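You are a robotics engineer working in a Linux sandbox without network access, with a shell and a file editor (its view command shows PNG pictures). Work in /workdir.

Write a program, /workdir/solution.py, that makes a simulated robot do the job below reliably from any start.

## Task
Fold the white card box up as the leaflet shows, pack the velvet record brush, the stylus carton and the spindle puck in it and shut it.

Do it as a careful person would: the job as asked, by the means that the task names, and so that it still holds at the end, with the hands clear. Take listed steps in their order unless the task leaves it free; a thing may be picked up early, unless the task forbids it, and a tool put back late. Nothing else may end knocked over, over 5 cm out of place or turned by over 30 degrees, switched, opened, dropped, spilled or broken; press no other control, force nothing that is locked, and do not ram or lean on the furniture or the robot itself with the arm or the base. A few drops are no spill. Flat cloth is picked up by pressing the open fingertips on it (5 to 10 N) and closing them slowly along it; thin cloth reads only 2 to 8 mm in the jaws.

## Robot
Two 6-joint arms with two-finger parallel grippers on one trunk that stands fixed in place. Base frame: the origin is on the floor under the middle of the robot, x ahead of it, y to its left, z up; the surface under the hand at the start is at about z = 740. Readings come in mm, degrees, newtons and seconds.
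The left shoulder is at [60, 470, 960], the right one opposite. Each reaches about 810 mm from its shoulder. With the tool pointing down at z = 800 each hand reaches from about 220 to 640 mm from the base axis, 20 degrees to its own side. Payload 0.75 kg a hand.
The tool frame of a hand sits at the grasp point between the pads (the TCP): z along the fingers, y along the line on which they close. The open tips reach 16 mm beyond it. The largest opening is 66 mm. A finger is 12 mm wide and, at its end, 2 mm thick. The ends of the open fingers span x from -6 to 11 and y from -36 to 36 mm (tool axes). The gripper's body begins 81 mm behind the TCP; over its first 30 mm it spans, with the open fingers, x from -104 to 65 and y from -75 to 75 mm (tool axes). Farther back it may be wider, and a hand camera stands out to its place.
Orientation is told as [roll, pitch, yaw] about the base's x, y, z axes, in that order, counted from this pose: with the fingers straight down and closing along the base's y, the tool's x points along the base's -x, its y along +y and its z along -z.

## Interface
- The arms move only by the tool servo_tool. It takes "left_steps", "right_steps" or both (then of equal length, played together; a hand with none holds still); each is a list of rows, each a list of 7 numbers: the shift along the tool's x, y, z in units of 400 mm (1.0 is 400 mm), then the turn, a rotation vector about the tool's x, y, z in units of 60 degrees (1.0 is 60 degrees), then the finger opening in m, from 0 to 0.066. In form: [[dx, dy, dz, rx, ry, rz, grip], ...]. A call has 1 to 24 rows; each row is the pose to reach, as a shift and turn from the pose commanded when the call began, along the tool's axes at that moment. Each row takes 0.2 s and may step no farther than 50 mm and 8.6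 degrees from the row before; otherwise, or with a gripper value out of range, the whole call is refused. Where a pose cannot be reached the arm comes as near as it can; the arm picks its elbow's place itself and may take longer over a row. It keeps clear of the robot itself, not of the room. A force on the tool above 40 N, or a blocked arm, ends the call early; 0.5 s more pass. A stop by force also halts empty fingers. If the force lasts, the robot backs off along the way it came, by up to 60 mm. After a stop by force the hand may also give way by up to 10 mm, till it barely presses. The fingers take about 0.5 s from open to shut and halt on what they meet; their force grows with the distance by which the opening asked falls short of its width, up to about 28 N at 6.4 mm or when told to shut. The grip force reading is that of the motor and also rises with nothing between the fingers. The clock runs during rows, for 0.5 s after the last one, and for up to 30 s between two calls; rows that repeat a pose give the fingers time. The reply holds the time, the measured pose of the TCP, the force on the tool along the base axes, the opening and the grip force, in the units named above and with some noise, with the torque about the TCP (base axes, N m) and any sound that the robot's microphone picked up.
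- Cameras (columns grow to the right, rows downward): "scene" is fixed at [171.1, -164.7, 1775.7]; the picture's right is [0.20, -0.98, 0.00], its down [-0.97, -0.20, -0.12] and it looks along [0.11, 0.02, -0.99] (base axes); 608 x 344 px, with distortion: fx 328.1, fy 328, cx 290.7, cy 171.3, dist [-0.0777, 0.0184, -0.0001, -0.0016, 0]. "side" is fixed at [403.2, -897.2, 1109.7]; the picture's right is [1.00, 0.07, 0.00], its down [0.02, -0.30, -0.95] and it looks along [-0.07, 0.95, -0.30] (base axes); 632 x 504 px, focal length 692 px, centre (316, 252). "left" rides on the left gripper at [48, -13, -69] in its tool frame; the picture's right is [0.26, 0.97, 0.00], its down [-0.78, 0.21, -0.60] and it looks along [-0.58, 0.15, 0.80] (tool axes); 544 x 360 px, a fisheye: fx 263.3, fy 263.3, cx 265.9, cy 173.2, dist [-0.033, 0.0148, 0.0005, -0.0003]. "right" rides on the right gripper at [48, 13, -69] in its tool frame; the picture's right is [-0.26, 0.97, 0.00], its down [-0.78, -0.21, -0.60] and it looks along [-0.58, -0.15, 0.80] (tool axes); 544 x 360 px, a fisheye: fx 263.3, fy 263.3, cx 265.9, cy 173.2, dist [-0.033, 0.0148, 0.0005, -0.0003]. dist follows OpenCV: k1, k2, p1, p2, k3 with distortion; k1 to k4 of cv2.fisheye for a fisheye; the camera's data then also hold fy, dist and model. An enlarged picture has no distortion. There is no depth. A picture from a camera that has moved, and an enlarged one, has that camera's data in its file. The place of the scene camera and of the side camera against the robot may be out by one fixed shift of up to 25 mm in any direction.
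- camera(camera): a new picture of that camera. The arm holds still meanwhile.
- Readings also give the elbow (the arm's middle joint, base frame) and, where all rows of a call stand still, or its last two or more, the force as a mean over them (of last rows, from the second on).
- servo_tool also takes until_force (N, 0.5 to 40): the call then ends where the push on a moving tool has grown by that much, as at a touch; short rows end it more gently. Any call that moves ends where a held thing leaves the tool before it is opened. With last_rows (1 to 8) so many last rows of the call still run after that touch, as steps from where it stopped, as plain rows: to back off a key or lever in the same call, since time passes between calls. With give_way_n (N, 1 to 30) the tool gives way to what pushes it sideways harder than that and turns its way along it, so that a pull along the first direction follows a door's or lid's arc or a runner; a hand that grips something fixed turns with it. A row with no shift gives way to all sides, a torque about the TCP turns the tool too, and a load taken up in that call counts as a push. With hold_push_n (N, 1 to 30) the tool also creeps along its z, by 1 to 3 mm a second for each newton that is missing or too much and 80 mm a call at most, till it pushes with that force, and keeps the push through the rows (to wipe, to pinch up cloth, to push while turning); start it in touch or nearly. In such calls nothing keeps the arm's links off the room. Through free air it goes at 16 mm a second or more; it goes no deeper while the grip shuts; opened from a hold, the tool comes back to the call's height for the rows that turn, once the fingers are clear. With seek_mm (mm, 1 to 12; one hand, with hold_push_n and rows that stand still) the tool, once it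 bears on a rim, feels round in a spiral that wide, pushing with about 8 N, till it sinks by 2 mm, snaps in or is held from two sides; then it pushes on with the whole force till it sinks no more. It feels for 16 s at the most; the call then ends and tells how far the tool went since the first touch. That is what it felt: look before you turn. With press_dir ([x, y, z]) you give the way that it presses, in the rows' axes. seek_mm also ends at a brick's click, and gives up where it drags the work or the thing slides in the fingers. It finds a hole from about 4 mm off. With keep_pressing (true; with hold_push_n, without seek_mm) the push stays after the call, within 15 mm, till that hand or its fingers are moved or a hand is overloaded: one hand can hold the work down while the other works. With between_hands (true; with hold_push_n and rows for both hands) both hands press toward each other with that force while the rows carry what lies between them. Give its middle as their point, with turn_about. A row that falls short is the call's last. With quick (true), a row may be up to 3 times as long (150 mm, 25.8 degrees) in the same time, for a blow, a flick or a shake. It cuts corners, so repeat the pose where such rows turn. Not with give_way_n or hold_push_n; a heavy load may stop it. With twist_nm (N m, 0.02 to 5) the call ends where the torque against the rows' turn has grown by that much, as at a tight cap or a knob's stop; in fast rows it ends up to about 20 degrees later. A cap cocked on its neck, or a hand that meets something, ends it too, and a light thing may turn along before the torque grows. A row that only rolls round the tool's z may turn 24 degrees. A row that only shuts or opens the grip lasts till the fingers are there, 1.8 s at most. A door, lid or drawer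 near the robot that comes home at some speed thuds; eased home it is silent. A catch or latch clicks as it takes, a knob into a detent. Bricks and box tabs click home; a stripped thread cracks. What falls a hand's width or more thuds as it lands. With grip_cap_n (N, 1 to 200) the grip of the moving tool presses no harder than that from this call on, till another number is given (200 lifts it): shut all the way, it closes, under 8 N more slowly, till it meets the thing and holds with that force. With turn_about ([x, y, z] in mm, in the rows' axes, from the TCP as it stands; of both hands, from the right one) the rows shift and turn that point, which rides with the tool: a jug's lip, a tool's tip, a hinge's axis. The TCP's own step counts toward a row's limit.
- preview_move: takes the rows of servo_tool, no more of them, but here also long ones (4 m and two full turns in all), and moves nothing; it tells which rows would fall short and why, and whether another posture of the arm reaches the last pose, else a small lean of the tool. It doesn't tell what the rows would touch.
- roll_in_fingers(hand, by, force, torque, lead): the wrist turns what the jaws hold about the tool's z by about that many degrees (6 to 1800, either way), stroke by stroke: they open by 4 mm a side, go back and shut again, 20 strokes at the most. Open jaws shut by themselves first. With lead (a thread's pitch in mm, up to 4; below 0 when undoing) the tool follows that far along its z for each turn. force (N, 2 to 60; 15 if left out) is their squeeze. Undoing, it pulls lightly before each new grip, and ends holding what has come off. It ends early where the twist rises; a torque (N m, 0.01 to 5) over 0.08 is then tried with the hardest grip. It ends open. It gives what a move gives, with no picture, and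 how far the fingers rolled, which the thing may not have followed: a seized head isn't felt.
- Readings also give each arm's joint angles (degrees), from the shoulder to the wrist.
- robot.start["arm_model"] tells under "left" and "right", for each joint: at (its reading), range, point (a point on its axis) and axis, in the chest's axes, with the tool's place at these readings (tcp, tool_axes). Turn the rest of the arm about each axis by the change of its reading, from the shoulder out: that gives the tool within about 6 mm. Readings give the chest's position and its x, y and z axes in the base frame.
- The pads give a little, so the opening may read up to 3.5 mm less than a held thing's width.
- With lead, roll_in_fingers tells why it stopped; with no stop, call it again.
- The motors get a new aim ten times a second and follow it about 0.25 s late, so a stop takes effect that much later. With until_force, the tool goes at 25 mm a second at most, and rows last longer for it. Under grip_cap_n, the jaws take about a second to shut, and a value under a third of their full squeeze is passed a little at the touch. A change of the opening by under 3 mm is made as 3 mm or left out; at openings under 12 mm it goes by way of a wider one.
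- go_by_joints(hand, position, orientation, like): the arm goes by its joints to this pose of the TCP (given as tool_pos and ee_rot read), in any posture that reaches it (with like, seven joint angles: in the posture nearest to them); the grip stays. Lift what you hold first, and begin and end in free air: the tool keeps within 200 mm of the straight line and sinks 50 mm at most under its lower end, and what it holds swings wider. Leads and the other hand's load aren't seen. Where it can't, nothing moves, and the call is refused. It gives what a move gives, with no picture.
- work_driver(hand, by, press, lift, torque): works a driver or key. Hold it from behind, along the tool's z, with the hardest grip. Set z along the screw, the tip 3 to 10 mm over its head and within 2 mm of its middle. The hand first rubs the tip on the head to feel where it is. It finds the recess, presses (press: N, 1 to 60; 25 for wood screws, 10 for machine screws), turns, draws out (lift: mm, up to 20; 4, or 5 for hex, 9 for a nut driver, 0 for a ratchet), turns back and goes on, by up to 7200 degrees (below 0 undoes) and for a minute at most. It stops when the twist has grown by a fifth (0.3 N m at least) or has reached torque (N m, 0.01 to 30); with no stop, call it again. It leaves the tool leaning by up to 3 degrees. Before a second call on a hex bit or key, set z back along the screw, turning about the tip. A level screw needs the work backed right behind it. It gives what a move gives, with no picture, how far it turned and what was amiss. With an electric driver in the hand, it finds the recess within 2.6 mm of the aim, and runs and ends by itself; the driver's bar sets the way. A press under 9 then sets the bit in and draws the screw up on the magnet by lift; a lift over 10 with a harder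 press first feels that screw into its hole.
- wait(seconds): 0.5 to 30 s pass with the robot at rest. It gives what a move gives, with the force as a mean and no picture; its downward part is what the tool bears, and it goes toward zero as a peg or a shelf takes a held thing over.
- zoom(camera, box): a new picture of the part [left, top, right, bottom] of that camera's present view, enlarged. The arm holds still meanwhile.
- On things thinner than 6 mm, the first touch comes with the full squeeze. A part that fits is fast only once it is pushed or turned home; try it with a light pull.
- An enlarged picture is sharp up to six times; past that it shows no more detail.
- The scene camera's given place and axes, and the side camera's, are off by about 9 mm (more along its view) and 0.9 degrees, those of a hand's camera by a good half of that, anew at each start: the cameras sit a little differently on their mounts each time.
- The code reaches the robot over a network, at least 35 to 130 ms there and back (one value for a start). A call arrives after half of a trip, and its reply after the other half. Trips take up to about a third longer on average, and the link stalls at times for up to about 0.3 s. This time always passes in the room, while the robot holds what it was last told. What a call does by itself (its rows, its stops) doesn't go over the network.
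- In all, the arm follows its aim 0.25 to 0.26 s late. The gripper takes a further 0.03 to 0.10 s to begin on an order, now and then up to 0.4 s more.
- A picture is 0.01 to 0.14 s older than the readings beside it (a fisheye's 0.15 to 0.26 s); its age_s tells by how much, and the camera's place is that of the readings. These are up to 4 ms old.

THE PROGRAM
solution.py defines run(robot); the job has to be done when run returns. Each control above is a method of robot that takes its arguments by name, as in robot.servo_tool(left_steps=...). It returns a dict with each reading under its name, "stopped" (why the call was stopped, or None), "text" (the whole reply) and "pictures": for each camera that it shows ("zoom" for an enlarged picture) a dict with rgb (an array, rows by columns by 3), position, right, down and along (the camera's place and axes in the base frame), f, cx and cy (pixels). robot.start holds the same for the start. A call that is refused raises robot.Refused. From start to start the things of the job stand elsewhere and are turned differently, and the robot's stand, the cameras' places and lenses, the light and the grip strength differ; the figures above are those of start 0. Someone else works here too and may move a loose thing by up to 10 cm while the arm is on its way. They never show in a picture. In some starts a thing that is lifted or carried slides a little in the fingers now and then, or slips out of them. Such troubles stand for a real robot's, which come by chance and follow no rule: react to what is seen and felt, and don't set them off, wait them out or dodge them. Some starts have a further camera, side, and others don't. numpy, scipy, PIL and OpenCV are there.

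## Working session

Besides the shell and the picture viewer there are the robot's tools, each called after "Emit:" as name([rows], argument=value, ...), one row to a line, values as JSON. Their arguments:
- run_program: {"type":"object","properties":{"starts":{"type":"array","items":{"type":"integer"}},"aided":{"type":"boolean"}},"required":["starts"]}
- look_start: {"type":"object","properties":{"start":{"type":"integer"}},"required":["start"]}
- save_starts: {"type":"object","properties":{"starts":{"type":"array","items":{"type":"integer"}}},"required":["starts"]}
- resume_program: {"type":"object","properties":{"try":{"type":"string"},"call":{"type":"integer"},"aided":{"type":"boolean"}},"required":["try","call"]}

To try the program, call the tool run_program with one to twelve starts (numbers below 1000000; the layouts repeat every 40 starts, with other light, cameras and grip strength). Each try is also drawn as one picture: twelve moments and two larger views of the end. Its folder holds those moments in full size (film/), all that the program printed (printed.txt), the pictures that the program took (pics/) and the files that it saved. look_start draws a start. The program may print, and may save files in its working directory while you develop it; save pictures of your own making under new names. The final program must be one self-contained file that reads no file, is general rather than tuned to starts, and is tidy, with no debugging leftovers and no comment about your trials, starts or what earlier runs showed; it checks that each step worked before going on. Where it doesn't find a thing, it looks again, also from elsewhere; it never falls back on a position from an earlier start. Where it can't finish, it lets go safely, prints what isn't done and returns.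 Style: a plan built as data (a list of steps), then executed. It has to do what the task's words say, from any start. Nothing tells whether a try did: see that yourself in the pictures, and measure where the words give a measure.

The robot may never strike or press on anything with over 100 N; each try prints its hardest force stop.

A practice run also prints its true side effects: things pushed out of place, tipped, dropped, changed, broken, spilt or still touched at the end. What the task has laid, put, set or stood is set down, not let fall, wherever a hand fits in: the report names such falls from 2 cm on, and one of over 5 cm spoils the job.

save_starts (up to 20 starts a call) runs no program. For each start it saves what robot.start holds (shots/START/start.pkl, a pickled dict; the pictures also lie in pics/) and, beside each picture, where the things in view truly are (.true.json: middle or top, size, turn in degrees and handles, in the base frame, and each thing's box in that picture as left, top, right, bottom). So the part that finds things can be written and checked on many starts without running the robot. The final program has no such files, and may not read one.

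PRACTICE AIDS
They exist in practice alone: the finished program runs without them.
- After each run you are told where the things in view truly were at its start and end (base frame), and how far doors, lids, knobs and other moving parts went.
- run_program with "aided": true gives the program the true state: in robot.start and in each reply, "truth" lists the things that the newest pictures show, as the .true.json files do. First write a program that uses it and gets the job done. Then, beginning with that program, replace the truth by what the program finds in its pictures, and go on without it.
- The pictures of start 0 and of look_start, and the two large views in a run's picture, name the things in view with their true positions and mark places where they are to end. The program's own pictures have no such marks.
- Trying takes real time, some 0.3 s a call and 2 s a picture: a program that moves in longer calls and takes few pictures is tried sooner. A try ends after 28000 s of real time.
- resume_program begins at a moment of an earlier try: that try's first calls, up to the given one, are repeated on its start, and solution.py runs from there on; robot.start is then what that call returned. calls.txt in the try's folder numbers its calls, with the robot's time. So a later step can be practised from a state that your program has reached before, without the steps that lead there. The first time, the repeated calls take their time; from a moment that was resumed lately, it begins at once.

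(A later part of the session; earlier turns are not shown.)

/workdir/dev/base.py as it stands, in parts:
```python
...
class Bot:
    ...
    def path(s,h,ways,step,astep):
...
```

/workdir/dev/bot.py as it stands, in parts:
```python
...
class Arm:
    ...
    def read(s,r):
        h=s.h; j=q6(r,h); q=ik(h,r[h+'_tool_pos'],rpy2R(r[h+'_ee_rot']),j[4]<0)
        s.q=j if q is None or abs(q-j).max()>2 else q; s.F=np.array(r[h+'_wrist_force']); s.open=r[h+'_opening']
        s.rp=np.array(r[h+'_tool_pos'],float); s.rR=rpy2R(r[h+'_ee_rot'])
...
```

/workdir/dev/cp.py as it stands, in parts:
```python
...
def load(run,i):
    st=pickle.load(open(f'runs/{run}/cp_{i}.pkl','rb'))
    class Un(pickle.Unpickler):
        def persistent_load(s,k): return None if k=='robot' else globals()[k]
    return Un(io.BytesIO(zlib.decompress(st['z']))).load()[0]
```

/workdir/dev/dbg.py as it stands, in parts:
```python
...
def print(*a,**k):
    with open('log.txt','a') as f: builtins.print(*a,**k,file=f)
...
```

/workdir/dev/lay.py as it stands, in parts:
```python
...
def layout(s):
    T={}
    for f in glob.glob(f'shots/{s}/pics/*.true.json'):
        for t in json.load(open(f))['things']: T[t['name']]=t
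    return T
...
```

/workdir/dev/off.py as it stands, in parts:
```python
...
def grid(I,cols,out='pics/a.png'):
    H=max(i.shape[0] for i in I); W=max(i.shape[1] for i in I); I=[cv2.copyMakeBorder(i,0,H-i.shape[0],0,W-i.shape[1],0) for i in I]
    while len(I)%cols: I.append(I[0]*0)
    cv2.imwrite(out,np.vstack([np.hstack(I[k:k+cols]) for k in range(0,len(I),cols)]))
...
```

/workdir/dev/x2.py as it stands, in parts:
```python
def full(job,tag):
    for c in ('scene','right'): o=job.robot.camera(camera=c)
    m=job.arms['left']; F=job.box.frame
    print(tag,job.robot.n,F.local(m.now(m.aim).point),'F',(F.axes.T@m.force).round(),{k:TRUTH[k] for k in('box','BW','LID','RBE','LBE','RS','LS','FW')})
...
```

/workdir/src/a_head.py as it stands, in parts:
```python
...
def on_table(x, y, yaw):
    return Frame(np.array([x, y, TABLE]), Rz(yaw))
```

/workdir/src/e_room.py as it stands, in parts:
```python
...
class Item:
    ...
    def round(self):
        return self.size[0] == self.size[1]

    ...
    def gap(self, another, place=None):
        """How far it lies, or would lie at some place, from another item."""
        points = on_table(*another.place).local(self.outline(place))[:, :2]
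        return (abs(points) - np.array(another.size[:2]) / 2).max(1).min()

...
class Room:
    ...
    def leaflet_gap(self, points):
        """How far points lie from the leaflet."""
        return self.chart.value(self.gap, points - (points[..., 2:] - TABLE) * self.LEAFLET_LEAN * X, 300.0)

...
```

View /workdir/runs/105_start70/film.png

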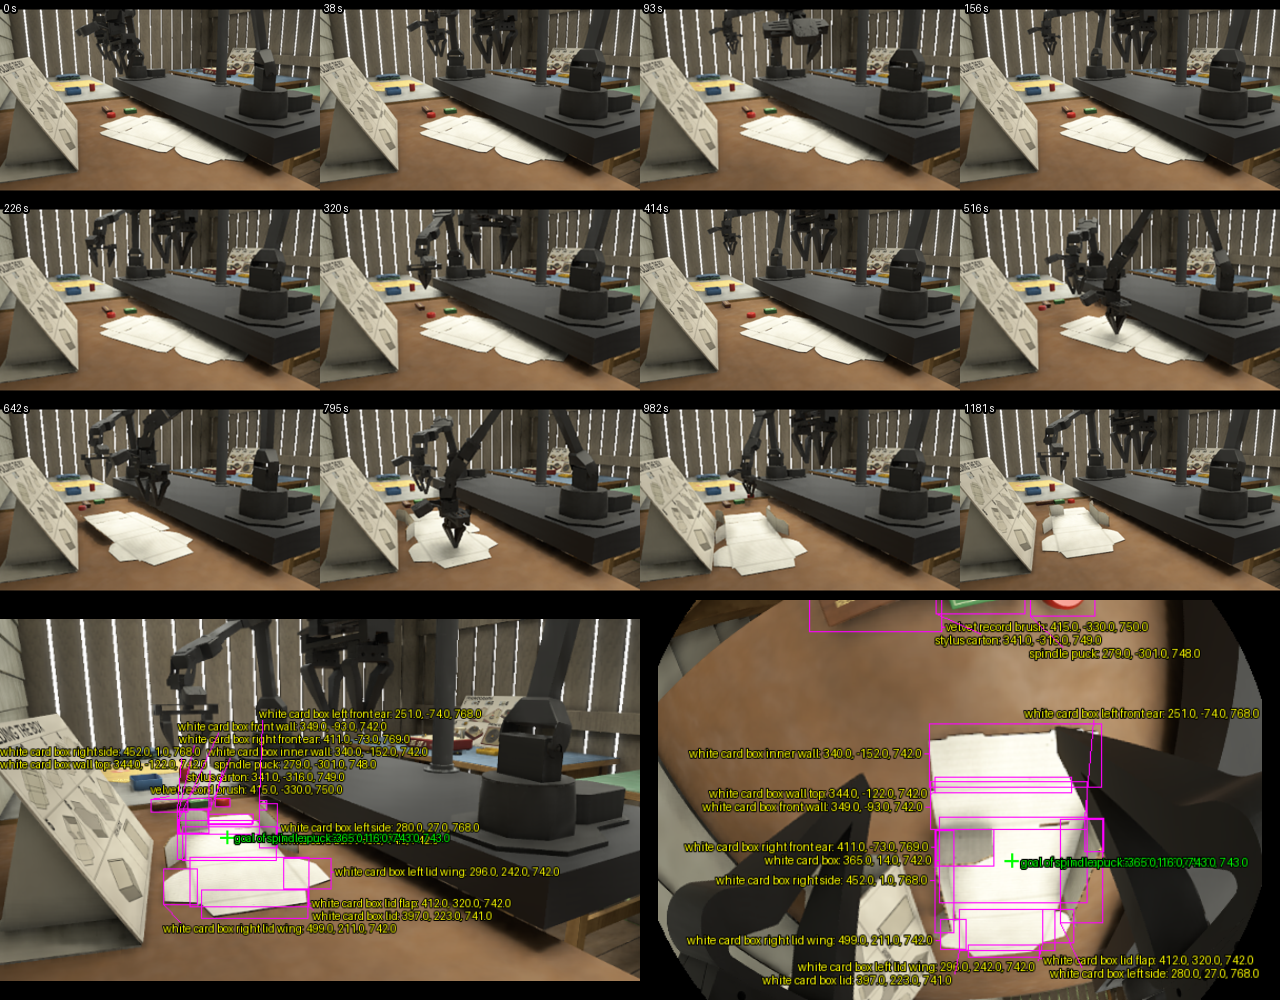

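```bash
cd /workdir && cat dev/cp.py; cat dev/t36.py | head -50; ls runs/105_start70/pics | head -30; sed -n 2p runs/105_start70/log.txt; sed -n 2p runs/105_start30/log.txt;  grep -n '^> slide' runs/105_start30/log.txt
```

```text
# load a checkpoint offline: job=load('089_start49',15)
exec(open('dev/off.py').read())
import io,zlib
def load(run,i):
    st=pickle.load(open(f'runs/{run}/cp_{i}.pkl','rb'))
    class Un(pickle.Unpickler):
        def persistent_load(s,k): return None if k=='robot' else globals()[k]
    return Un(io.BytesIO(zlib.decompress(st['z']))).load()[0]
import sys; sys.argv=sys.argv[:1]
exec(open('dev/rp.py').read())
def V(run,n):
    h=n.split('_')[1]; p=loadpic(f'runs/{run}/pics/{n}'); return View(h,p,q_from_cam(h,p))
I=[]
r=[r for r in pickle.load(open(f'runs/103_start25/rec.pkl','rb')) if r['n']==592][0]
job=Job(R); job.tracker.state=r['state'].copy(); job.tracker.doubt=r['doubt'].copy(); job.locked.update(FrontWall.HOME); job.calibrated=set(HANDS)
for names,rg in (('636_left 637_right',[{'flap':(0,104)}]),('640_right 641_left',()),('645_left',()),('653_left',[{"back wall": (0, 9), "lid": (0, 27)}]),('665_left 666_right',LID_OPEN),('667_left 669_right',LID_RANGES)):
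    vs=[V('102_start25',n) for n in names.split()]
    ok=job.match(vs,rg,[NEAR_BY]); T,p,f=LAST; b=T.box
    print(names,ok,f.sum(),len(f),b.place,[round(b.angle[n]) for n in('back wall','lid','flap')],{n:f'{f[p==n].sum()}/{(p==n).sum()}' for n in PANELS if (p==n).sum()-f[p==n].sum()>3})
    if names[:3] in('665',): I+=[overlay(T,v,scale=1) for v in vs]
grid(I[:9],2)
000_left.json
000_left.png
000_right.json
000_right.png
000_scene.json
000_scene.png
000_side.json
000_side.png
008_scene.json
008_scene.png
012_scene.json
012_scene.png
019_scene.json
019_scene.png
025_left.json
025_left.png
031_left.json
031_left.png
035_left.json
035_left.png
039_left.json
039_left.png
042_left.json
042_left.png
046_left.json
046_left.png
053_right.json
053_right.png
057_right.json
057_right.png
  2 travel:1257<go_home:1262 l [329.8 429.8 249.9] e [-0.2 -0.2 -0.1] F [10 -3  1] o65.9/0.0 box=(272,195,741,27,0) brush=(351,-126,750,-92,0) carton=(261,-62,749,174,0) puck=(356,-41,748,85,0) leaflet=(624,148,873,-99,0)
  3 travel:1257<go_home:1262 l [330.7 430.3 249.8] e [ 0.7  0.3 -0.2] F [ 9 -2  4] o66.1/0.0 box=(272,195,741,27,0) brush=(351,-126,750,-92,0) carton=(261,-62,749,174,0) puck=(356,-41,748,85,0) leaflet=(624,148,873,-99,0)
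86:> slide [265.6 194.5  26.9] -> [340.  78.  -3.]
132:> slide [319.   93.4   5.1] -> [352.  78.   6.]
170:> slide [341.3  81.4   7.3] -> [400.  62.   0.]
187:> slide [387.1  64.3   2.5] -> [400.  62.   0.]
255:> slide [399.6  59.6  -2.5] -> [376. -10.   0.]
305:> slide [377.4  -5.2  -0.4] -> [396.  -2.   6.]
345:> slide [386.6   0.2   4.2] -> [380.   2.   9.]
380:> slide [381.3   2.8   7.6] -> [388.  82.  -3.]
417:> slide [387.5  73.8  -1.1] -> [392.   2.   3.]
488:> slide [392.3   9.5   2.7] -> [392.   2.   6.]
536:> slide [383.    5.7   6.3] -> [396.   2.  -3.]
554:> slide [398.7   1.1   3.4] -> [396.   2.  -3.]
582:> slide [395.2   3.1   0. ] -> [396.   2.  -3.]
```

```bash
cd /workdir && cat dev/off.py; cat dev/rp.py; cat dev/t5.py; python3 - <<'E'
import json,glob
for t in json.load(open(glob.glob('shots/0/pics/*scene.true.json')[0])):
    if isinstance(t,dict) and 'leaf' in t.get('name',''): print(t)
E
cat src/a_head.py | sed -n 1,94p
```

```text
# offline helpers
import glob,pickle,json,time,sys
for f in sorted(glob.glob('src/*.py')): exec(open(f).read())
np.set_printoptions(precision=2,suppress=True,linewidth=200)
def overlay(T,view,box=None,scale=2,win=3):
    box=box or T.box; r=Rims(view,box); o=cv2.resize(np.clip(view.rgb,0,255).astype(np.uint8)[:,:,::-1],None,fx=scale,fy=scale)
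    off,found=view.nearest_edges(r.pixels,r.normals,win)
    for p,d,f in zip(r.pixels,off,found): cv2.circle(o,tuple(map(int,(p+.5)*scale)),1,(0,200,0) if f and abs(d)<1.3 else (0,0,255),-1)
    return o
def grid(I,cols,out='pics/a.png'):
    H=max(i.shape[0] for i in I); W=max(i.shape[1] for i in I); I=[cv2.copyMakeBorder(i,0,H-i.shape[0],0,W-i.shape[1],0) for i in I]
    while len(I)%cols: I.append(I[0]*0)
    cv2.imwrite(out,np.vstack([np.hstack(I[k:k+cols]) for k in range(0,len(I),cols)]))
def qof(r,h): return Arm(h,r).q
def loadpic(f):
    d=json.load(open(f+'.json')); d=d.get('camera',d) if isinstance(d.get('camera'),dict) else d
    d['rgb']=cv2.imread(f+'.png')[:,:,::-1].copy(); return d
def q_from_cam(h,pic):
    s=1 if h=='left' else -1
    M=Rotation.from_matrix(np.array([[s*.256,-.7756,-.577],[.9667,s*.2054,s*.153],[0,-.5968,.8024]])).as_matrix()
    R=np.array([pic[k] for k in('right','down','along')]).T@M.T; R=Rotation.from_matrix(R).as_matrix()
    return inverse(h,np.array(pic['position'])-R@[47.8,-s*12.8,-69.2],R)
# replay recorded looks: python3 dev/rp.py RUN n1,n2 -> overlays
exec(open('dev/off.py').read())
class R: start=pickle.load(open('shots/8/start.pkl','rb'))
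ABBR={'right side':'RS','left side':'LS','right front ear':'RFE','left front ear':'LFE','right back ear':'RBE','left back ear':'LBE','front wall':'FW','wall top':'WT','inner wall':'IW','back wall':'BW','lid':'LID','right wing':'RW','left wing':'LW','flap':'FL'}
_fit=Tracker.fit
def fit(s,*a):
    global LAST; p,f,b=_fit(s,*a); LAST=(s,p[b],f[b]); return p,f,b
Tracker.fit=fit
def replay(r,args=None):
    job=Job(R); job.tracker.state=r['state'].copy(); job.tracker.doubt=r['doubt'].copy(); V=[View(*v) for v in r['views']]; t=time.time()
    ok=job.match(V,*(args or r['args'])); T,p,f=LAST; b=T.box
    print(r['n'],ok,f'{f.sum()}/{len(f)} {time.time()-t:.1f}s',b.place,*[f"{ABBR[n]}={b.angle[n]:.0f}({r['truth'].get(ABBR[n],0)-b.angle[n]:+.0f},{f[p==n].sum()}/{(p==n).sum()})" for n in CREASES if abs(r['truth'].get(ABBR[n],0)-b.angle[n])>2 or f[p==n].sum()<.6*(p==n).sum()-2])
    return T,V
if __name__=='__main__' and len(sys.argv)>2:
    rec=pickle.load(open(sorted(glob.glob('runs/'+sys.argv[1]+'*/rec.pkl'))[-1],'rb')); I=[]
    for r in rec:
        if sys.argv[2]=='all' or str(r['n']) in sys.argv[2].split(','):
            T,V=replay(r); I+=[overlay(T,v,scale=1) for v in V]
    grid(I[:12],min(len(I),3 if len(I)!=4 else 2))
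exec(open('dev/off.py').read()); sys.path.insert(0,'dev'); from lay import layout
I=[]
for s in range(20):
    S=pickle.load(open(f'shots/{s}/start.pkl','rb')); v=View('scene',S['pictures']['scene']); L=layout(s); b=L['white card box']
    T=Tracker(); T.expect('place',[*b['centre'][:2],b['yaw']],(1,1,.5))
    T.fit([v],(20,12,7,4,3,3)); T.aim_view(v); t=time.time(); room=Room(v,T.box); o=f'{s} near {room.near} right {room.right} '
    im=np.clip(room.chart.rgb[:,:,::-1],0,255).astype(np.uint8).copy(); im=(255*(im/255.)**.7).astype(np.uint8)
    im[abs(room.gap)<3.1]=(0,0,255); im[int((room.near-150)/3)]=(0,255,0); im[:,int((room.right+600)/3)]=(0,255,0)
    for it in make_items():
        p=it.find(v,(180,room.right),(720,250)); c=L[it.name]
        o+=f"{it.name[:4]} {None if p is None else np.r_[p[:2]-c['centre'][:2],wrap(p[2]-c['yaw'],180)].round()} "
        if p is not None: cv2.polylines(im,[((it.outline(p)[:,:2]-room.chart.low)/3)[:,::-1].astype(np.int32)],True,(255,0,0))
    print(o,round(time.time()-t,1),L.get('box leaflet',{}).get('tilt')); I.append(cv2.resize(im[::-1,::-1],None,fx=.92,fy=.92))
grid(I,5)
"""Folds the white card box, packs the brush, the carton and the puck into it and shuts it.

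Lengths are in mm, angles in degrees and forces in newtons. The box frame has its origin on the table
under the middle of the box's floor, x toward the right side wall and y toward the lid.
"""
import re
from collections import Counter
from contextlib import suppress
from copy import deepcopy
from dataclasses import dataclass, replace
from functools import cached_property
from itertools import islice, product

import cv2
import numpy as np
from scipy.linalg import block_diag
from scipy.spatial.transform import Rotation

HANDS = ("left", "right")
TABLE = 740.0
X, Y, Z = np.eye(3)


class Trouble(Exception):
    """A step that could not be done."""


class NoGrip(Trouble):
    """An item that lies where the fingers cannot take it."""


# ---------------------------------------------------------------- geometry

def unit(v):
    v = np.asarray(v, float)
    return v / (np.linalg.norm(v, axis=-1, keepdims=True) + 1e-12)


def cosd(a):
    return np.cos(np.radians(a))


def sind(a):
    return np.sin(np.radians(a))


def wrap(a, period=360.0):
    return (a + period / 2) % period - period / 2


def Rx(a):
    c, s = cosd(a), sind(a)
    return np.array([[1, 0, 0], [0, c, -s], [0, s, c]])


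def Ry(a):
    c, s = cosd(a), sind(a)
    return np.array([[c, 0, s], [0, 1, 0], [-s, 0, c]])


def Rz(a):
    c, s = cosd(a), sind(a)
    return np.array([[c, -s, 0], [s, c, 0], [0, 0, 1]])


def turn(vector):
    """Rotation matrix of a rotation vector in degrees."""
    return cv2.Rodrigues(np.radians(np.asarray(vector, float)))[0]


def turn_of(R):
    """Rotation vector, in degrees, of a rotation matrix."""
    return np.degrees(Rotation.from_matrix(R).as_rotvec())


@dataclass
class Frame:
    origin: np.ndarray
    axes: np.ndarray

    def __call__(self, *point):
        """Base coordinates of a point, or of an array of points, given in this frame."""
        return np.asarray(point[0] if len(point) == 1 else point, float) @ self.axes.T + self.origin

    def local(self, point):
        return (np.asarray(point, float) - self.origin) @ self.axes

    def child(self, origin, axes):
        return Frame(self(origin), self.axes @ axes)


def on_table(x, y, yaw):
    return Frame(np.array([x, y, TABLE]), Rz(yaw))
```

```bash
cd /workdir && cat > dev/t37.py <<'E'
# draw room estimates of all dev runs with checkpoint 3 against the true leaflet
exec(open('dev/cp.py').read())
import re,os
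I=[]
runs=[r for r in sorted(glob.glob('runs/*_start*')) if os.path.exists(r+'/cp_3.pkl') and int(r[5:8])>=int(sys.argv[1])]
for r in runs:
    try: job=load(r[5:],3)
    except Exception as e: print(r,e); continue
    room=job.room; L=open(r+'/log.txt').read(); m=re.search(r'leaflet=\(([-\d,]+)\)',L)
    im=np.full(room.gap.shape+(3,),255,np.uint8); im[room.gap<0]=(160,160,255); im[int((room.near-150)/3)]=(0,200,0); im[:,int((room.right+600)/3)]=(0,200,0)
    o=f'{r} near {room.near} right {room.right}'
    if m:
        x,y,z,yaw,_=map(int,m[1].split(',')); F=on_table(x,y,yaw); P=F(np.array([[-105,-80,0],[105,-80,0],[105,80,0],[-105,80,0]]))
        cv2.polylines(im,[((P[:,:2]-room.chart.low)/3)[:,::-1].astype(np.int32)],True,(255,0,0)); o+=f' leaf {x,y,yaw} gaps {room.leaflet_gap(np.linspace(P[0],P[1],5))}'
    im=np.ascontiguousarray(cv2.resize(im[::-1,::-1],None,fx=.6,fy=.6,interpolation=cv2.INTER_AREA)); cv2.putText(im,r[5:],(3,140),0,.45,(0,0,0)); im[:,0]=0; im[0]=0; I.append(im); print(o)
grid(I,6)
E
python3 dev/t37.py 93; grep -h -i -A25 leaflet shots/0/pics/*scene.true.json | head -5; python3 -c "
import sys; sys.path.insert(0,'dev'); from lay import layout
for s in range(3): print([v for k,v in layout(s).items() if 'leaf' in k])"
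```

```text
runs/093_start120 near 195.0 right -558.0 leaf (687, 100, -74) gaps [-14.16 -14.41 -14.12 -15.4  -15.34]
runs/093_start121 near 228.0 right -354.0 leaf (745, 261, -77) gaps [-22.5  -22.28 -22.03 -22.78 -22.56]
runs/093_start122 near 204.0 right -453.0 leaf (728, 91, -91) gaps [-13.88 -12.94 -15.   -14.06 -13.22]
runs/093_start123 near 231.0 right -459.0 leaf (732, 187, -91) gaps [-11.81 -10.97 -13.03 -12.09 -14.16]
runs/093_start124 near 192.0 right -504.0 leaf (727, 102, -86) gaps [-16.91 -18.09 -18.28 -19.5  -19.78]
runs/093_start125 near 237.0 right -450.0 leaf (775, 125, -84) gaps [-14.74 -13.49 -12.6  -12.13 -11.44]
runs/093_start126 near 189.0 right -345.0 leaf (660, 256, -77) gaps [-26.47 -25.66 -24.42 -22.19 -20.84]
runs/093_start127 near 207.0 right -459.0 leaf (725, 100, -90) gaps [-9. -9. -9. -9. -9.]
runs/093_start128 near 207.0 right -453.0 leaf (631, 179, -87) gaps [-11.62 -11.34 -11.16 -11.66 -11.74]
runs/093_start129 near 213.0 right -498.0 leaf (668, 167, -81) gaps [-19.59 -19.56 -19.03 -18.19 -17.44]
runs/094_start130 near 210.0 right -498.0 leaf (682, 183, -85) gaps [-13.35 -12.75 -12.03 -12.84 -11.44]
runs/094_start131 near 285.0 right -393.0 leaf (776, 167, -106) gaps [-27.06 -25.56 -25.06 -23.47 -22.75]
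runs/094_start132 near 207.0 right -351.0 leaf (660, 195, -87) gaps [-16.59 -16.41 -16.72 -17.97 -18.22]
runs/094_start133 near 201.0 right -405.0 leaf (657, 118, -89) gaps [-17.16 -18.09 -16.03 -16.97 -17.81]
runs/094_start134 near 285.0 right -462.0
runs/094_start135 near 291.0 right -393.0 leaf (812, 119, -86) gaps [-13.88 -14.53 -12.19 -12.84 -10.5 ]
runs/094_start136 near 195.0 right -357.0 leaf (674, 186, -98) gaps [-15.38 -15.06 -15.75 -16.18 -16.12]
runs/094_start137 near 189.0 right -459.0 leaf (648, 257, -73) gaps [-16.75 -17.12 -18.38 -20.   -21.16]
runs/094_start138 near 213.0 right -348.0 leaf (651, 180, -90) gaps [-19.03 -19.03 -19.03 -19.03 -19.03]
runs/094_start139 near 210.0 right -519.0 leaf (704, 110, -79) gaps [ -8.44  -9.47 -10.5  -11.53 -12.47]
runs/097_start160 near 192.0 right -555.0 leaf (687, 101, -74) gaps [-14.16 -14.59 -14.63 -15.47 -15.69]
runs/097_start162 near 201.0 right -447.0 leaf (728, 91, -91) gaps [-16.88 -15.94 -15.   -14.06 -13.22]
runs/097_start164 near 198.0 right -504.0 leaf (727, 102, -86) gaps [-18.84 -19.5  -20.16 -20.81 -21.56]
runs/097_start166 near 195.0 right -348.0 leaf (660, 256, -77) gaps [-25.91 -25.28 -24.42 -23.19 -21.84]
runs/097_start168 near 201.0 right -453.0 leaf (631, 179, -87) gaps [-13.16 -14.34 -14.16 -13.88 -13.59]
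runs/097_start169 near 204.0 right -498.0 leaf (668, 167, -81) gaps [-23.53 -22.78 -23.03 -22.41 -22.38]
runs/097_start172 near 207.0 right -351.0 leaf (660, 194, -87) gaps [-16.59 -16.41 -16.12 -17.62 -18.56]
runs/097_start173 near 195.0 right -405.0 leaf (657, 118, -89) gaps [-17.16 -18.09 -19.03 -19.97 -18.69]
runs/097_start176 near 201.0 right -354.0 leaf (674, 186, -98) gaps [-16.   -17.04 -15.75 -16.18 -16.12]
runs/097_start178 near 213.0 right -405.0 leaf (651, 180, -90) gaps [-16.03 -16.03 -16.03 -16.03 -16.03]
runs/103_start20 near 237.0 right -450.0 leaf (702, 134, -91) gaps [-17.81 -16.97 -16.03 -15.09 -11.16]
runs/103_start25 near 207.0 right -405.0 leaf (699, 157, -91) gaps [-17.81 -16.97 -16.03 -18.09 -17.16]
runs/103_start29 near 198.0 right -402.0 leaf (631, 271, -93) gaps [-16.59 -16.88 -17.16 -17.34 -17.62]
runs/105_start30 near 195.0 right -357.0 leaf (624, 148, -99) gaps [-24.2  -24.35 -23.97 -24.59 -24.56]
runs/105_start37 near 234.0 right -408.0 leaf (741, 232, -97) gaps [-12.57 -13.97 -13.59 -13.22 -14.11]
runs/105_start39 near 228.0 right -396.0 leaf (796, 233, -88) gaps [-24.79 -24.19 -23.06 -21.84 -20.72]
runs/105_start69 near 198.0 right -396.0 leaf (631, 271, -93) gaps [-22.59 -21.66 -20.44 -20.34 -20.62]
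runs/105_start70 near 201.0 right -354.0 leaf (624, 148, -99) gaps [ 93.19  42.34  -8.16 -21.81 -22.56]
runs/105_start72 near 204.0 right -504.0 leaf (647, 133, -106) gaps [-19.75 -20.53 -20.71 -20.88 -21.09]
runs/105_start77 near 234.0 right -405.0 leaf (741, 232, -97) gaps [-11.44 -11.03 -13.59 -13.22 -13.  ]
runs/105_start79 near 228.0 right -393.0 leaf (796, 233, -87) gaps [-23.62 -23.34 -23.16 -22.88 -22.59]
[]
[]
[]
```

View /workdir/pics/a.png

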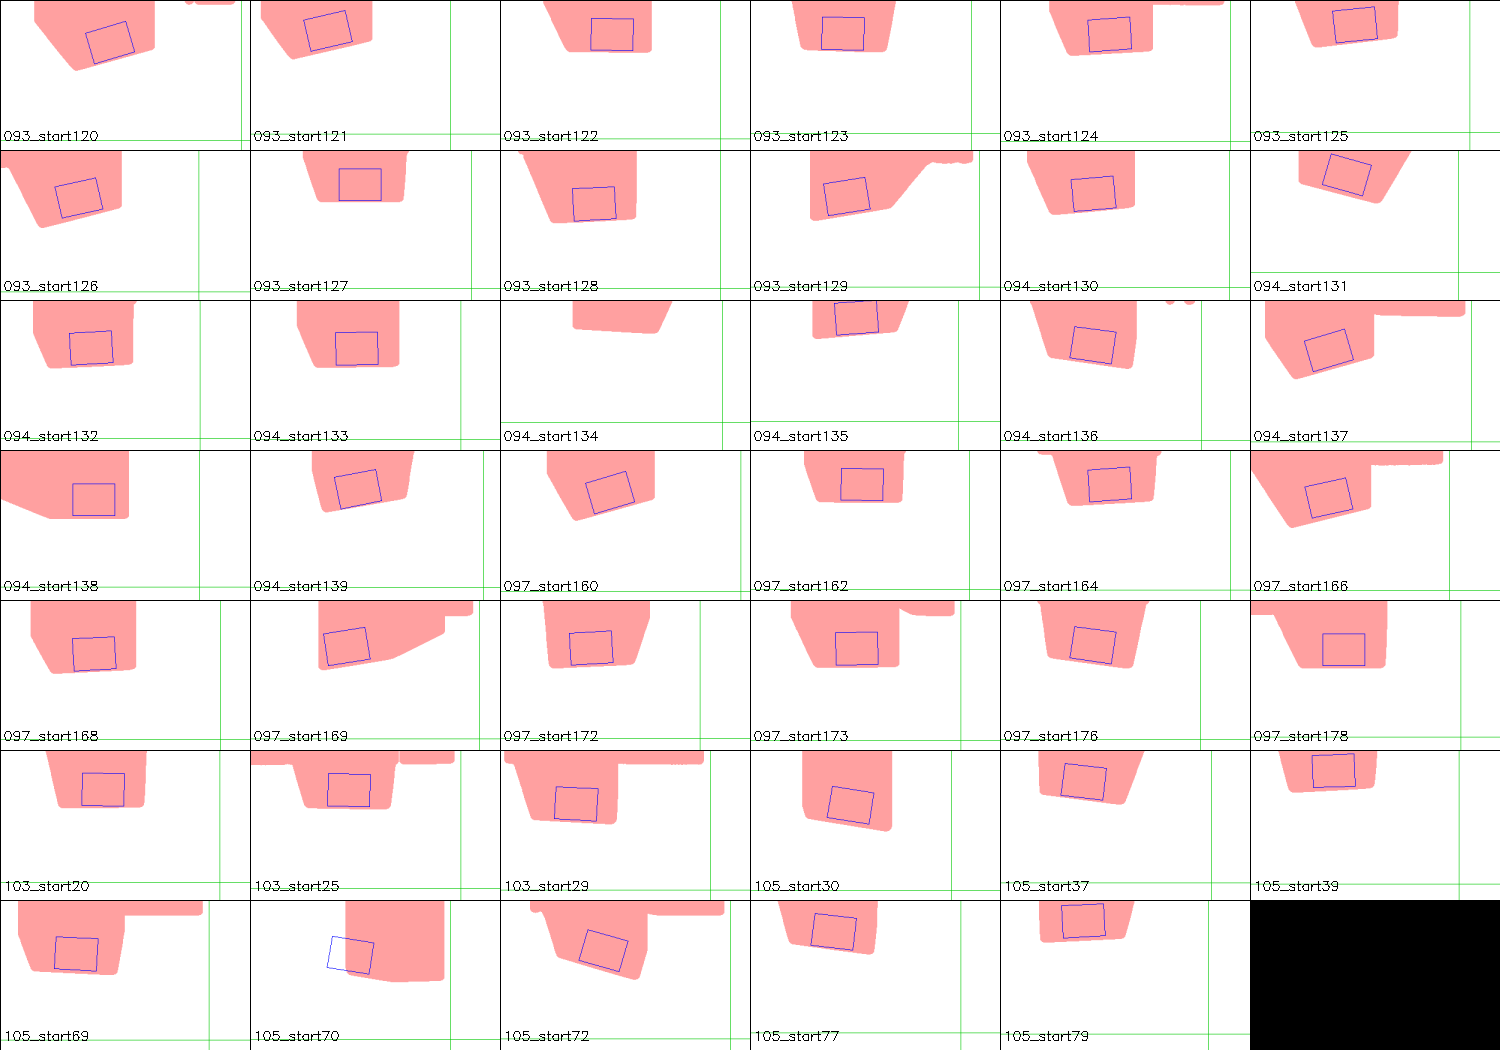

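```bash
cd /workdir && cat runs/105_start70/pics/008_scene.json | head -c 700; python3 - <<'E'
exec(open('dev/off.py').read())
I=[cv2.resize(cv2.imread(f),None,fx=1.2,fy=1.2) for f in ['runs/105_start70/pics/008_scene.png','runs/105_start70/pics/012_scene.png','runs/105_start70/pics/019_scene.png',sorted(glob.glob('runs/105_start30/pics/*scene.png'))[1]]]
grid(I,2)
E
```

```text
{"position": [629.9, 929.7, 1051.3], "right": [-0.8984, 0.4392, 0.0], "down": [0.1, 0.2045, -0.9737], "along": [-0.4276, -0.8748, -0.2277], "f": 452.8, "cx": 290.7, "cy": 171.3, "fy": 452.7, "dist": [-0.0777, 0.0184, -0.0001, -0.0016, 0], "model": "radial", "age_s": 0.04}
```

View /workdir/pics/a.png

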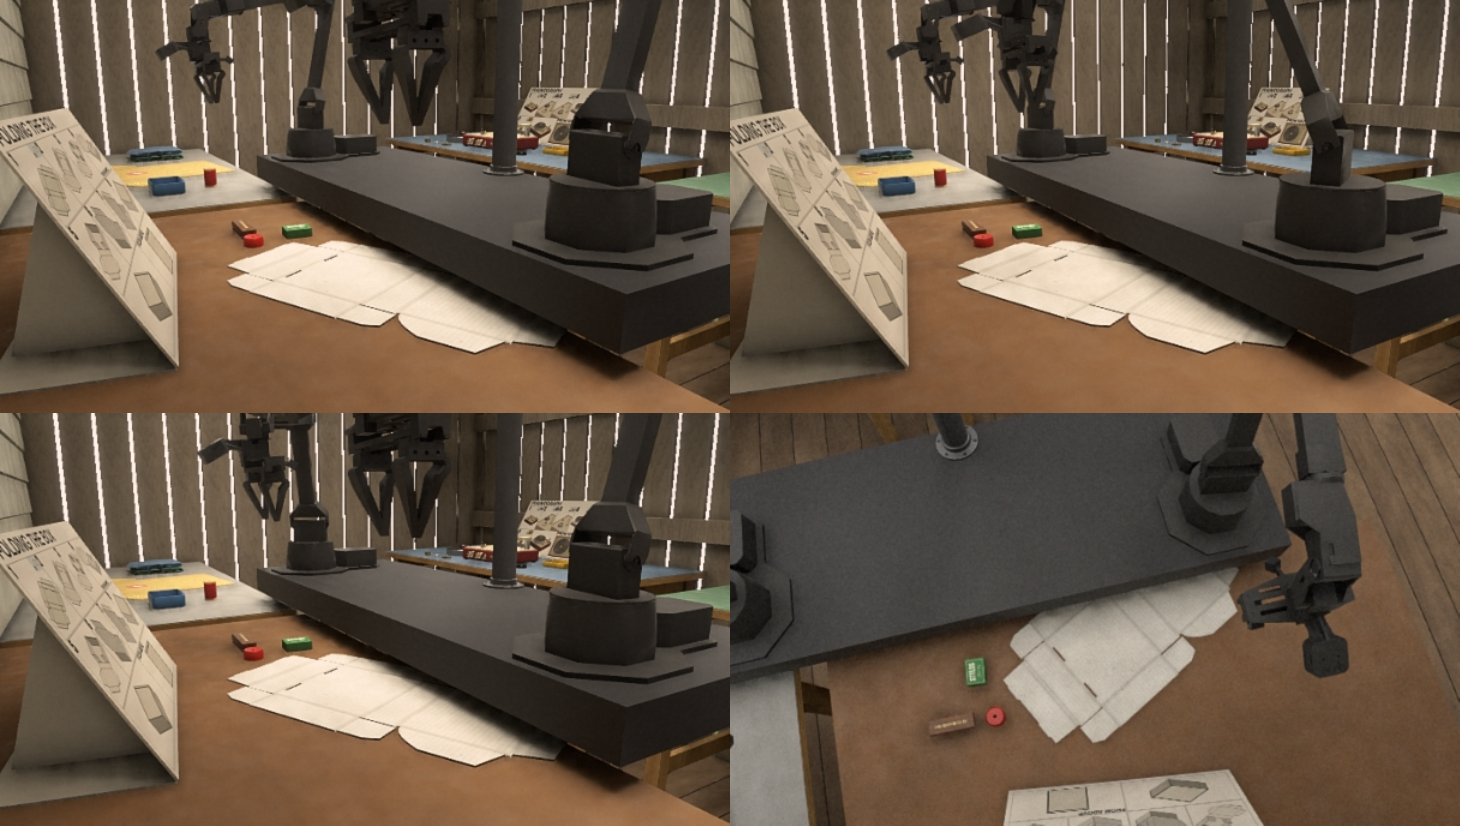

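```bash
cd /workdir && python3 - <<'E'
import json,glob,re,numpy as np
seen={}
for f in glob.glob('runs/*_start*/pics/000_scene.json')+glob.glob('shots/*/pics/000_scene.json'):
    s=int(re.search(r'(?:start|shots/)(\d+)',f)[1]); d=json.load(open(f)); seen[s]=d
print(len(seen))
for s in sorted(seen):
    d=seen[s]; p=np.array(d['position']); v=p-[400,50,740]; el=np.degrees(np.arcsin(v[2]/np.linalg.norm(v)))
    if el<62: print(s,p.round(),round(el),d['f'])
E
ls shots
```

```text
95
9 [ 653.  468. 1500.] 57 315.5
49 [ 191. -519. 1597.] 55 352.4
58 [ 754. 1250. 1891.] 43 452.8
70 [ 630.  930. 1051.] 19 452.8
89 [ 556.  643. 1871.] 62 425.5
169 [ 678.  869. 1608.] 45 452.8
0
1
10
11
12
13
14
15
16
17
18
19
2
3
4
40
41
42
43
44
45
46
47
48
49
5
50
51
52
53
54
55
56
57
58
59
6
7
8
80
81
82
83
84
85
86
87
88
89
9
90
91
92
93
94
95
96
97
98
99
```

Emit:
save_starts(starts=[200,201,202,203,204,205,206,207,208,209,210,211,212,213,214,215,216,217,218,219])

```text
shots/200: start.pkl, pics/000_scene.true.json, pics/000_right.true.json, pics/000_left.true.json, pics/000_side.true.json
shots/201: start.pkl, pics/000_scene.true.json, pics/000_right.true.json, pics/000_left.true.json, pics/000_side.true.json
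shots/202: start.pkl, pics/000_scene.true.json, pics/000_right.true.json, pics/000_left.true.json, pics/000_side.true.json
shots/203: start.pkl, pics/000_scene.true.json, pics/000_right.true.json, pics/000_left.true.json, pics/000_side.true.json
shots/204: start.pkl, pics/000_scene.true.json, pics/000_right.true.json, pics/000_left.true.json, pics/000_side.true.json
shots/205: start.pkl, pics/000_scene.true.json, pics/000_right.true.json, pics/000_left.true.json, pics/000_side.true.json
shots/206: start.pkl, pics/000_scene.true.json, pics/000_right.true.json, pics/000_left.true.json, pics/000_side.true.json
shots/207: start.pkl, pics/000_scene.true.json, pics/000_right.true.json, pics/000_left.true.json, pics/000_side.true.json
shots/208: start.pkl, pics/000_scene.true.json, pics/000_right.true.json, pics/000_left.true.json, pics/000_side.true.json
shots/209: start.pkl, pics/000_scene.true.json, pics/000_right.true.json, pics/000_left.true.json, pics/000_side.true.json
shots/210: start.pkl, pics/000_scene.true.json, pics/000_right.true.json, pics/000_left.true.json, pics/000_side.true.json
shots/211: start.pkl, pics/000_scene.true.json, pics/000_right.true.json, pics/000_left.true.json, pics/000_side.true.json
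shots/212: start.pkl, pics/000_scene.true.json, pics/000_right.true.json, pics/000_left.true.json, pics/000_side.true.json
shots/213: start.pkl, pics/000_scene.true.json, pics/000_right.true.json, pics/000_left.true.json, pics/000_side.true.json
shots/214: start.pkl, pics/000_scene.true.json, pics/000_right.true.json, pics/000_left.true.json, pics/000_side.true.json
shots/215: start.pkl, pics/000_scene.true.json, pics/000_right.true.json, pics/000_left.true.json, pics/000_side.true.json
shots/216: start.pkl, pics/000_scene.true.json, pics/000_right.true.json, pics/000_left.true.json, pics/000_side.true.json
shots/217: start.pkl, pics/000_scene.true.json, pics/000_right.true.json, pics/000_left.true.json, pics/000_side.true.json
shots/218: start.pkl, pics/000_scene.true.json, pics/000_right.true.json, pics/000_left.true.json, pics/000_side.true.json
shots/219: start.pkl, pics/000_scene.true.json, pics/000_right.true.json, pics/000_left.true.json, pics/000_side.true.json
```

Emit:
save_starts(starts=[110,150,190,230,270,310,350,249,289,329,369,409,449,258,298,338,378,418,458,390])

```text
shots/110: start.pkl, pics/000_scene.true.json, pics/000_right.true.json, pics/000_left.true.json, pics/000_side.true.json
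shots/150: start.pkl, pics/000_scene.true.json, pics/000_right.true.json, pics/000_left.true.json, pics/000_side.true.json
shots/190: start.pkl, pics/000_scene.true.json, pics/000_right.true.json, pics/000_left.true.json, pics/000_side.true.json
shots/230: start.pkl, pics/000_scene.true.json, pics/000_right.true.json, pics/000_left.true.json, pics/000_side.true.json
shots/270: start.pkl, pics/000_scene.true.json, pics/000_right.true.json, pics/000_left.true.json, pics/000_side.true.json
shots/310: start.pkl, pics/000_scene.true.json, pics/000_right.true.json, pics/000_left.true.json, pics/000_side.true.json
shots/350: start.pkl, pics/000_scene.true.json, pics/000_right.true.json, pics/000_left.true.json, pics/000_side.true.json
shots/249: start.pkl, pics/000_scene.true.json, pics/000_right.true.json, pics/000_left.true.json, pics/000_side.true.json
shots/289: start.pkl, pics/000_scene.true.json, pics/000_right.true.json, pics/000_left.true.json, pics/000_side.true.json
shots/329: start.pkl, pics/000_scene.true.json, pics/000_right.true.json, pics/000_left.true.json, pics/000_side.true.json
shots/369: start.pkl, pics/000_scene.true.json, pics/000_right.true.json, pics/000_left.true.json, pics/000_side.true.json
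shots/409: start.pkl, pics/000_scene.true.json, pics/000_right.true.json, pics/000_left.true.json, pics/000_side.true.json
shots/449: start.pkl, pics/000_scene.true.json, pics/000_right.true.json, pics/000_left.true.json, pics/000_side.true.json
shots/258: start.pkl, pics/000_scene.true.json, pics/000_right.true.json, pics/000_left.true.json, pics/000_side.true.json
shots/298: start.pkl, pics/000_scene.true.json, pics/000_right.true.json, pics/000_left.true.json, pics/000_side.true.json
shots/338: start.pkl, pics/000_scene.true.json, pics/000_right.true.json, pics/000_left.true.json, pics/000_side.true.json
shots/378: start.pkl, pics/000_scene.true.json, pics/000_right.true.json, pics/000_left.true.json, pics/000_side.true.json
shots/418: start.pkl, pics/000_scene.true.json, pics/000_right.true.json, pics/000_left.true.json, pics/000_side.true.json
shots/458: start.pkl, pics/000_scene.true.json, pics/000_right.true.json, pics/000_left.true.json, pics/000_side.true.json
shots/390: start.pkl, pics/000_scene.true.json, pics/000_right.true.json, pics/000_left.true.json, pics/000_side.true.json
```

Emit:
save_starts(starts=[220,221,222,223,224,225,226,227,228,229,231,232,233,234,235,236,237,238,239,70])

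```text
shots/220: start.pkl, pics/000_scene.true.json, pics/000_right.true.json, pics/000_left.true.json, pics/000_side.true.json
shots/221: start.pkl, pics/000_scene.true.json, pics/000_right.true.json, pics/000_left.true.json, pics/000_side.true.json
shots/222: start.pkl, pics/000_scene.true.json, pics/000_right.true.json, pics/000_left.true.json, pics/000_side.true.json
shots/223: start.pkl, pics/000_scene.true.json, pics/000_right.true.json, pics/000_left.true.json, pics/000_side.true.json
shots/224: start.pkl, pics/000_scene.true.json, pics/000_right.true.json, pics/000_left.true.json, pics/000_side.true.json
shots/225: start.pkl, pics/000_scene.true.json, pics/000_right.true.json, pics/000_left.true.json, pics/000_side.true.json
shots/226: start.pkl, pics/000_scene.true.json, pics/000_right.true.json, pics/000_left.true.json, pics/000_side.true.json
shots/227: start.pkl, pics/000_scene.true.json, pics/000_right.true.json, pics/000_left.true.json, pics/000_side.true.json
shots/228: start.pkl, pics/000_scene.true.json, pics/000_right.true.json, pics/000_left.true.json, pics/000_side.true.json
shots/229: start.pkl, pics/000_scene.true.json, pics/000_right.true.json, pics/000_left.true.json, pics/000_side.true.json
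shots/231: start.pkl, pics/000_scene.true.json, pics/000_right.true.json, pics/000_left.true.json, pics/000_side.true.json
shots/232: start.pkl, pics/000_scene.true.json, pics/000_right.true.json, pics/000_left.true.json, pics/000_side.true.json
shots/233: start.pkl, pics/000_scene.true.json, pics/000_right.true.json, pics/000_left.true.json, pics/000_side.true.json
shots/234: start.pkl, pics/000_scene.true.json, pics/000_right.true.json, pics/000_left.true.json, pics/000_side.true.json
shots/235: start.pkl, pics/000_scene.true.json, pics/000_right.true.json, pics/000_left.true.json, pics/000_side.true.json
shots/236: start.pkl, pics/000_scene.true.json, pics/000_right.true.json, pics/000_left.true.json, pics/000_side.true.json
shots/237: start.pkl, pics/000_scene.true.json, pics/000_right.true.json, pics/000_left.true.json, pics/000_side.true.json
shots/238: start.pkl, pics/000_scene.true.json, pics/000_right.true.json, pics/000_left.true.json, pics/000_side.true.json
shots/239: start.pkl, pics/000_scene.true.json, pics/000_right.true.json, pics/000_left.true.json, pics/000_side.true.json
shots/70: start.pkl, pics/000_scene.true.json, pics/000_right.true.json, pics/000_left.true.json, pics/000_side.true.json
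```

```bash
cd /workdir && cat > dev/cams.py <<'E'
import json,glob,re,numpy as np,cv2
exec(open('dev/off.py').read())
seen={}
for f in glob.glob('runs/*_start*/pics/000_scene.json')+glob.glob('shots/*/pics/000_scene.json'):
    s=int(re.search(r'(?:start|shots/)(\d+)',f)[1]); d=json.load(open(f)); seen[s]=d,f
print(len(seen)); I=[]
for s in sorted(seen):
    d,f=seen[s]; p=np.array(d['position']); v=p-[400,50,740]; el=np.degrees(np.arcsin(v[2]/np.linalg.norm(v)))
    if el<62:
        print(s,s%40,p.round(),round(el),d['f']); im=cv2.resize(cv2.imread(f[:-4]+'png'),None,fx=.62,fy=.62); cv2.putText(im,str(s),(3,20),0,.7,(0,255,255),2); I.append(im)
grid(I,4)
E
python3 dev/cams.py
```

```text
154
9 9 [ 653.  468. 1500.] 57 315.5
49 9 [ 191. -519. 1597.] 55 352.4
58 18 [ 754. 1250. 1891.] 43 452.8
70 30 [ 630.  930. 1051.] 19 452.8
89 9 [ 556.  643. 1871.] 62 425.5
150 30 [ 690. 1090. 1562.] 37 452.8
169 9 [ 678.  869. 1608.] 45 452.8
209 9 [ 502. -571. 1575.] 53 436.1
229 29 [ 510.  666. 1527.] 52 359.0
249 9 [ 544.  578. 1453.] 53 335.5
270 30 [ 760. 1074. 1536.] 36 452.8
289 9 [ 670. -644. 1356.] 40 425.6
329 9 [ 635. -525. 1524.] 52 415.8
369 9 [ 654.  619. 1325.] 43 356.8
409 9 [ 688.  530. 1415.] 50 333.7
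449 9 [  413. -1012.  1584.] 38 452.8
```

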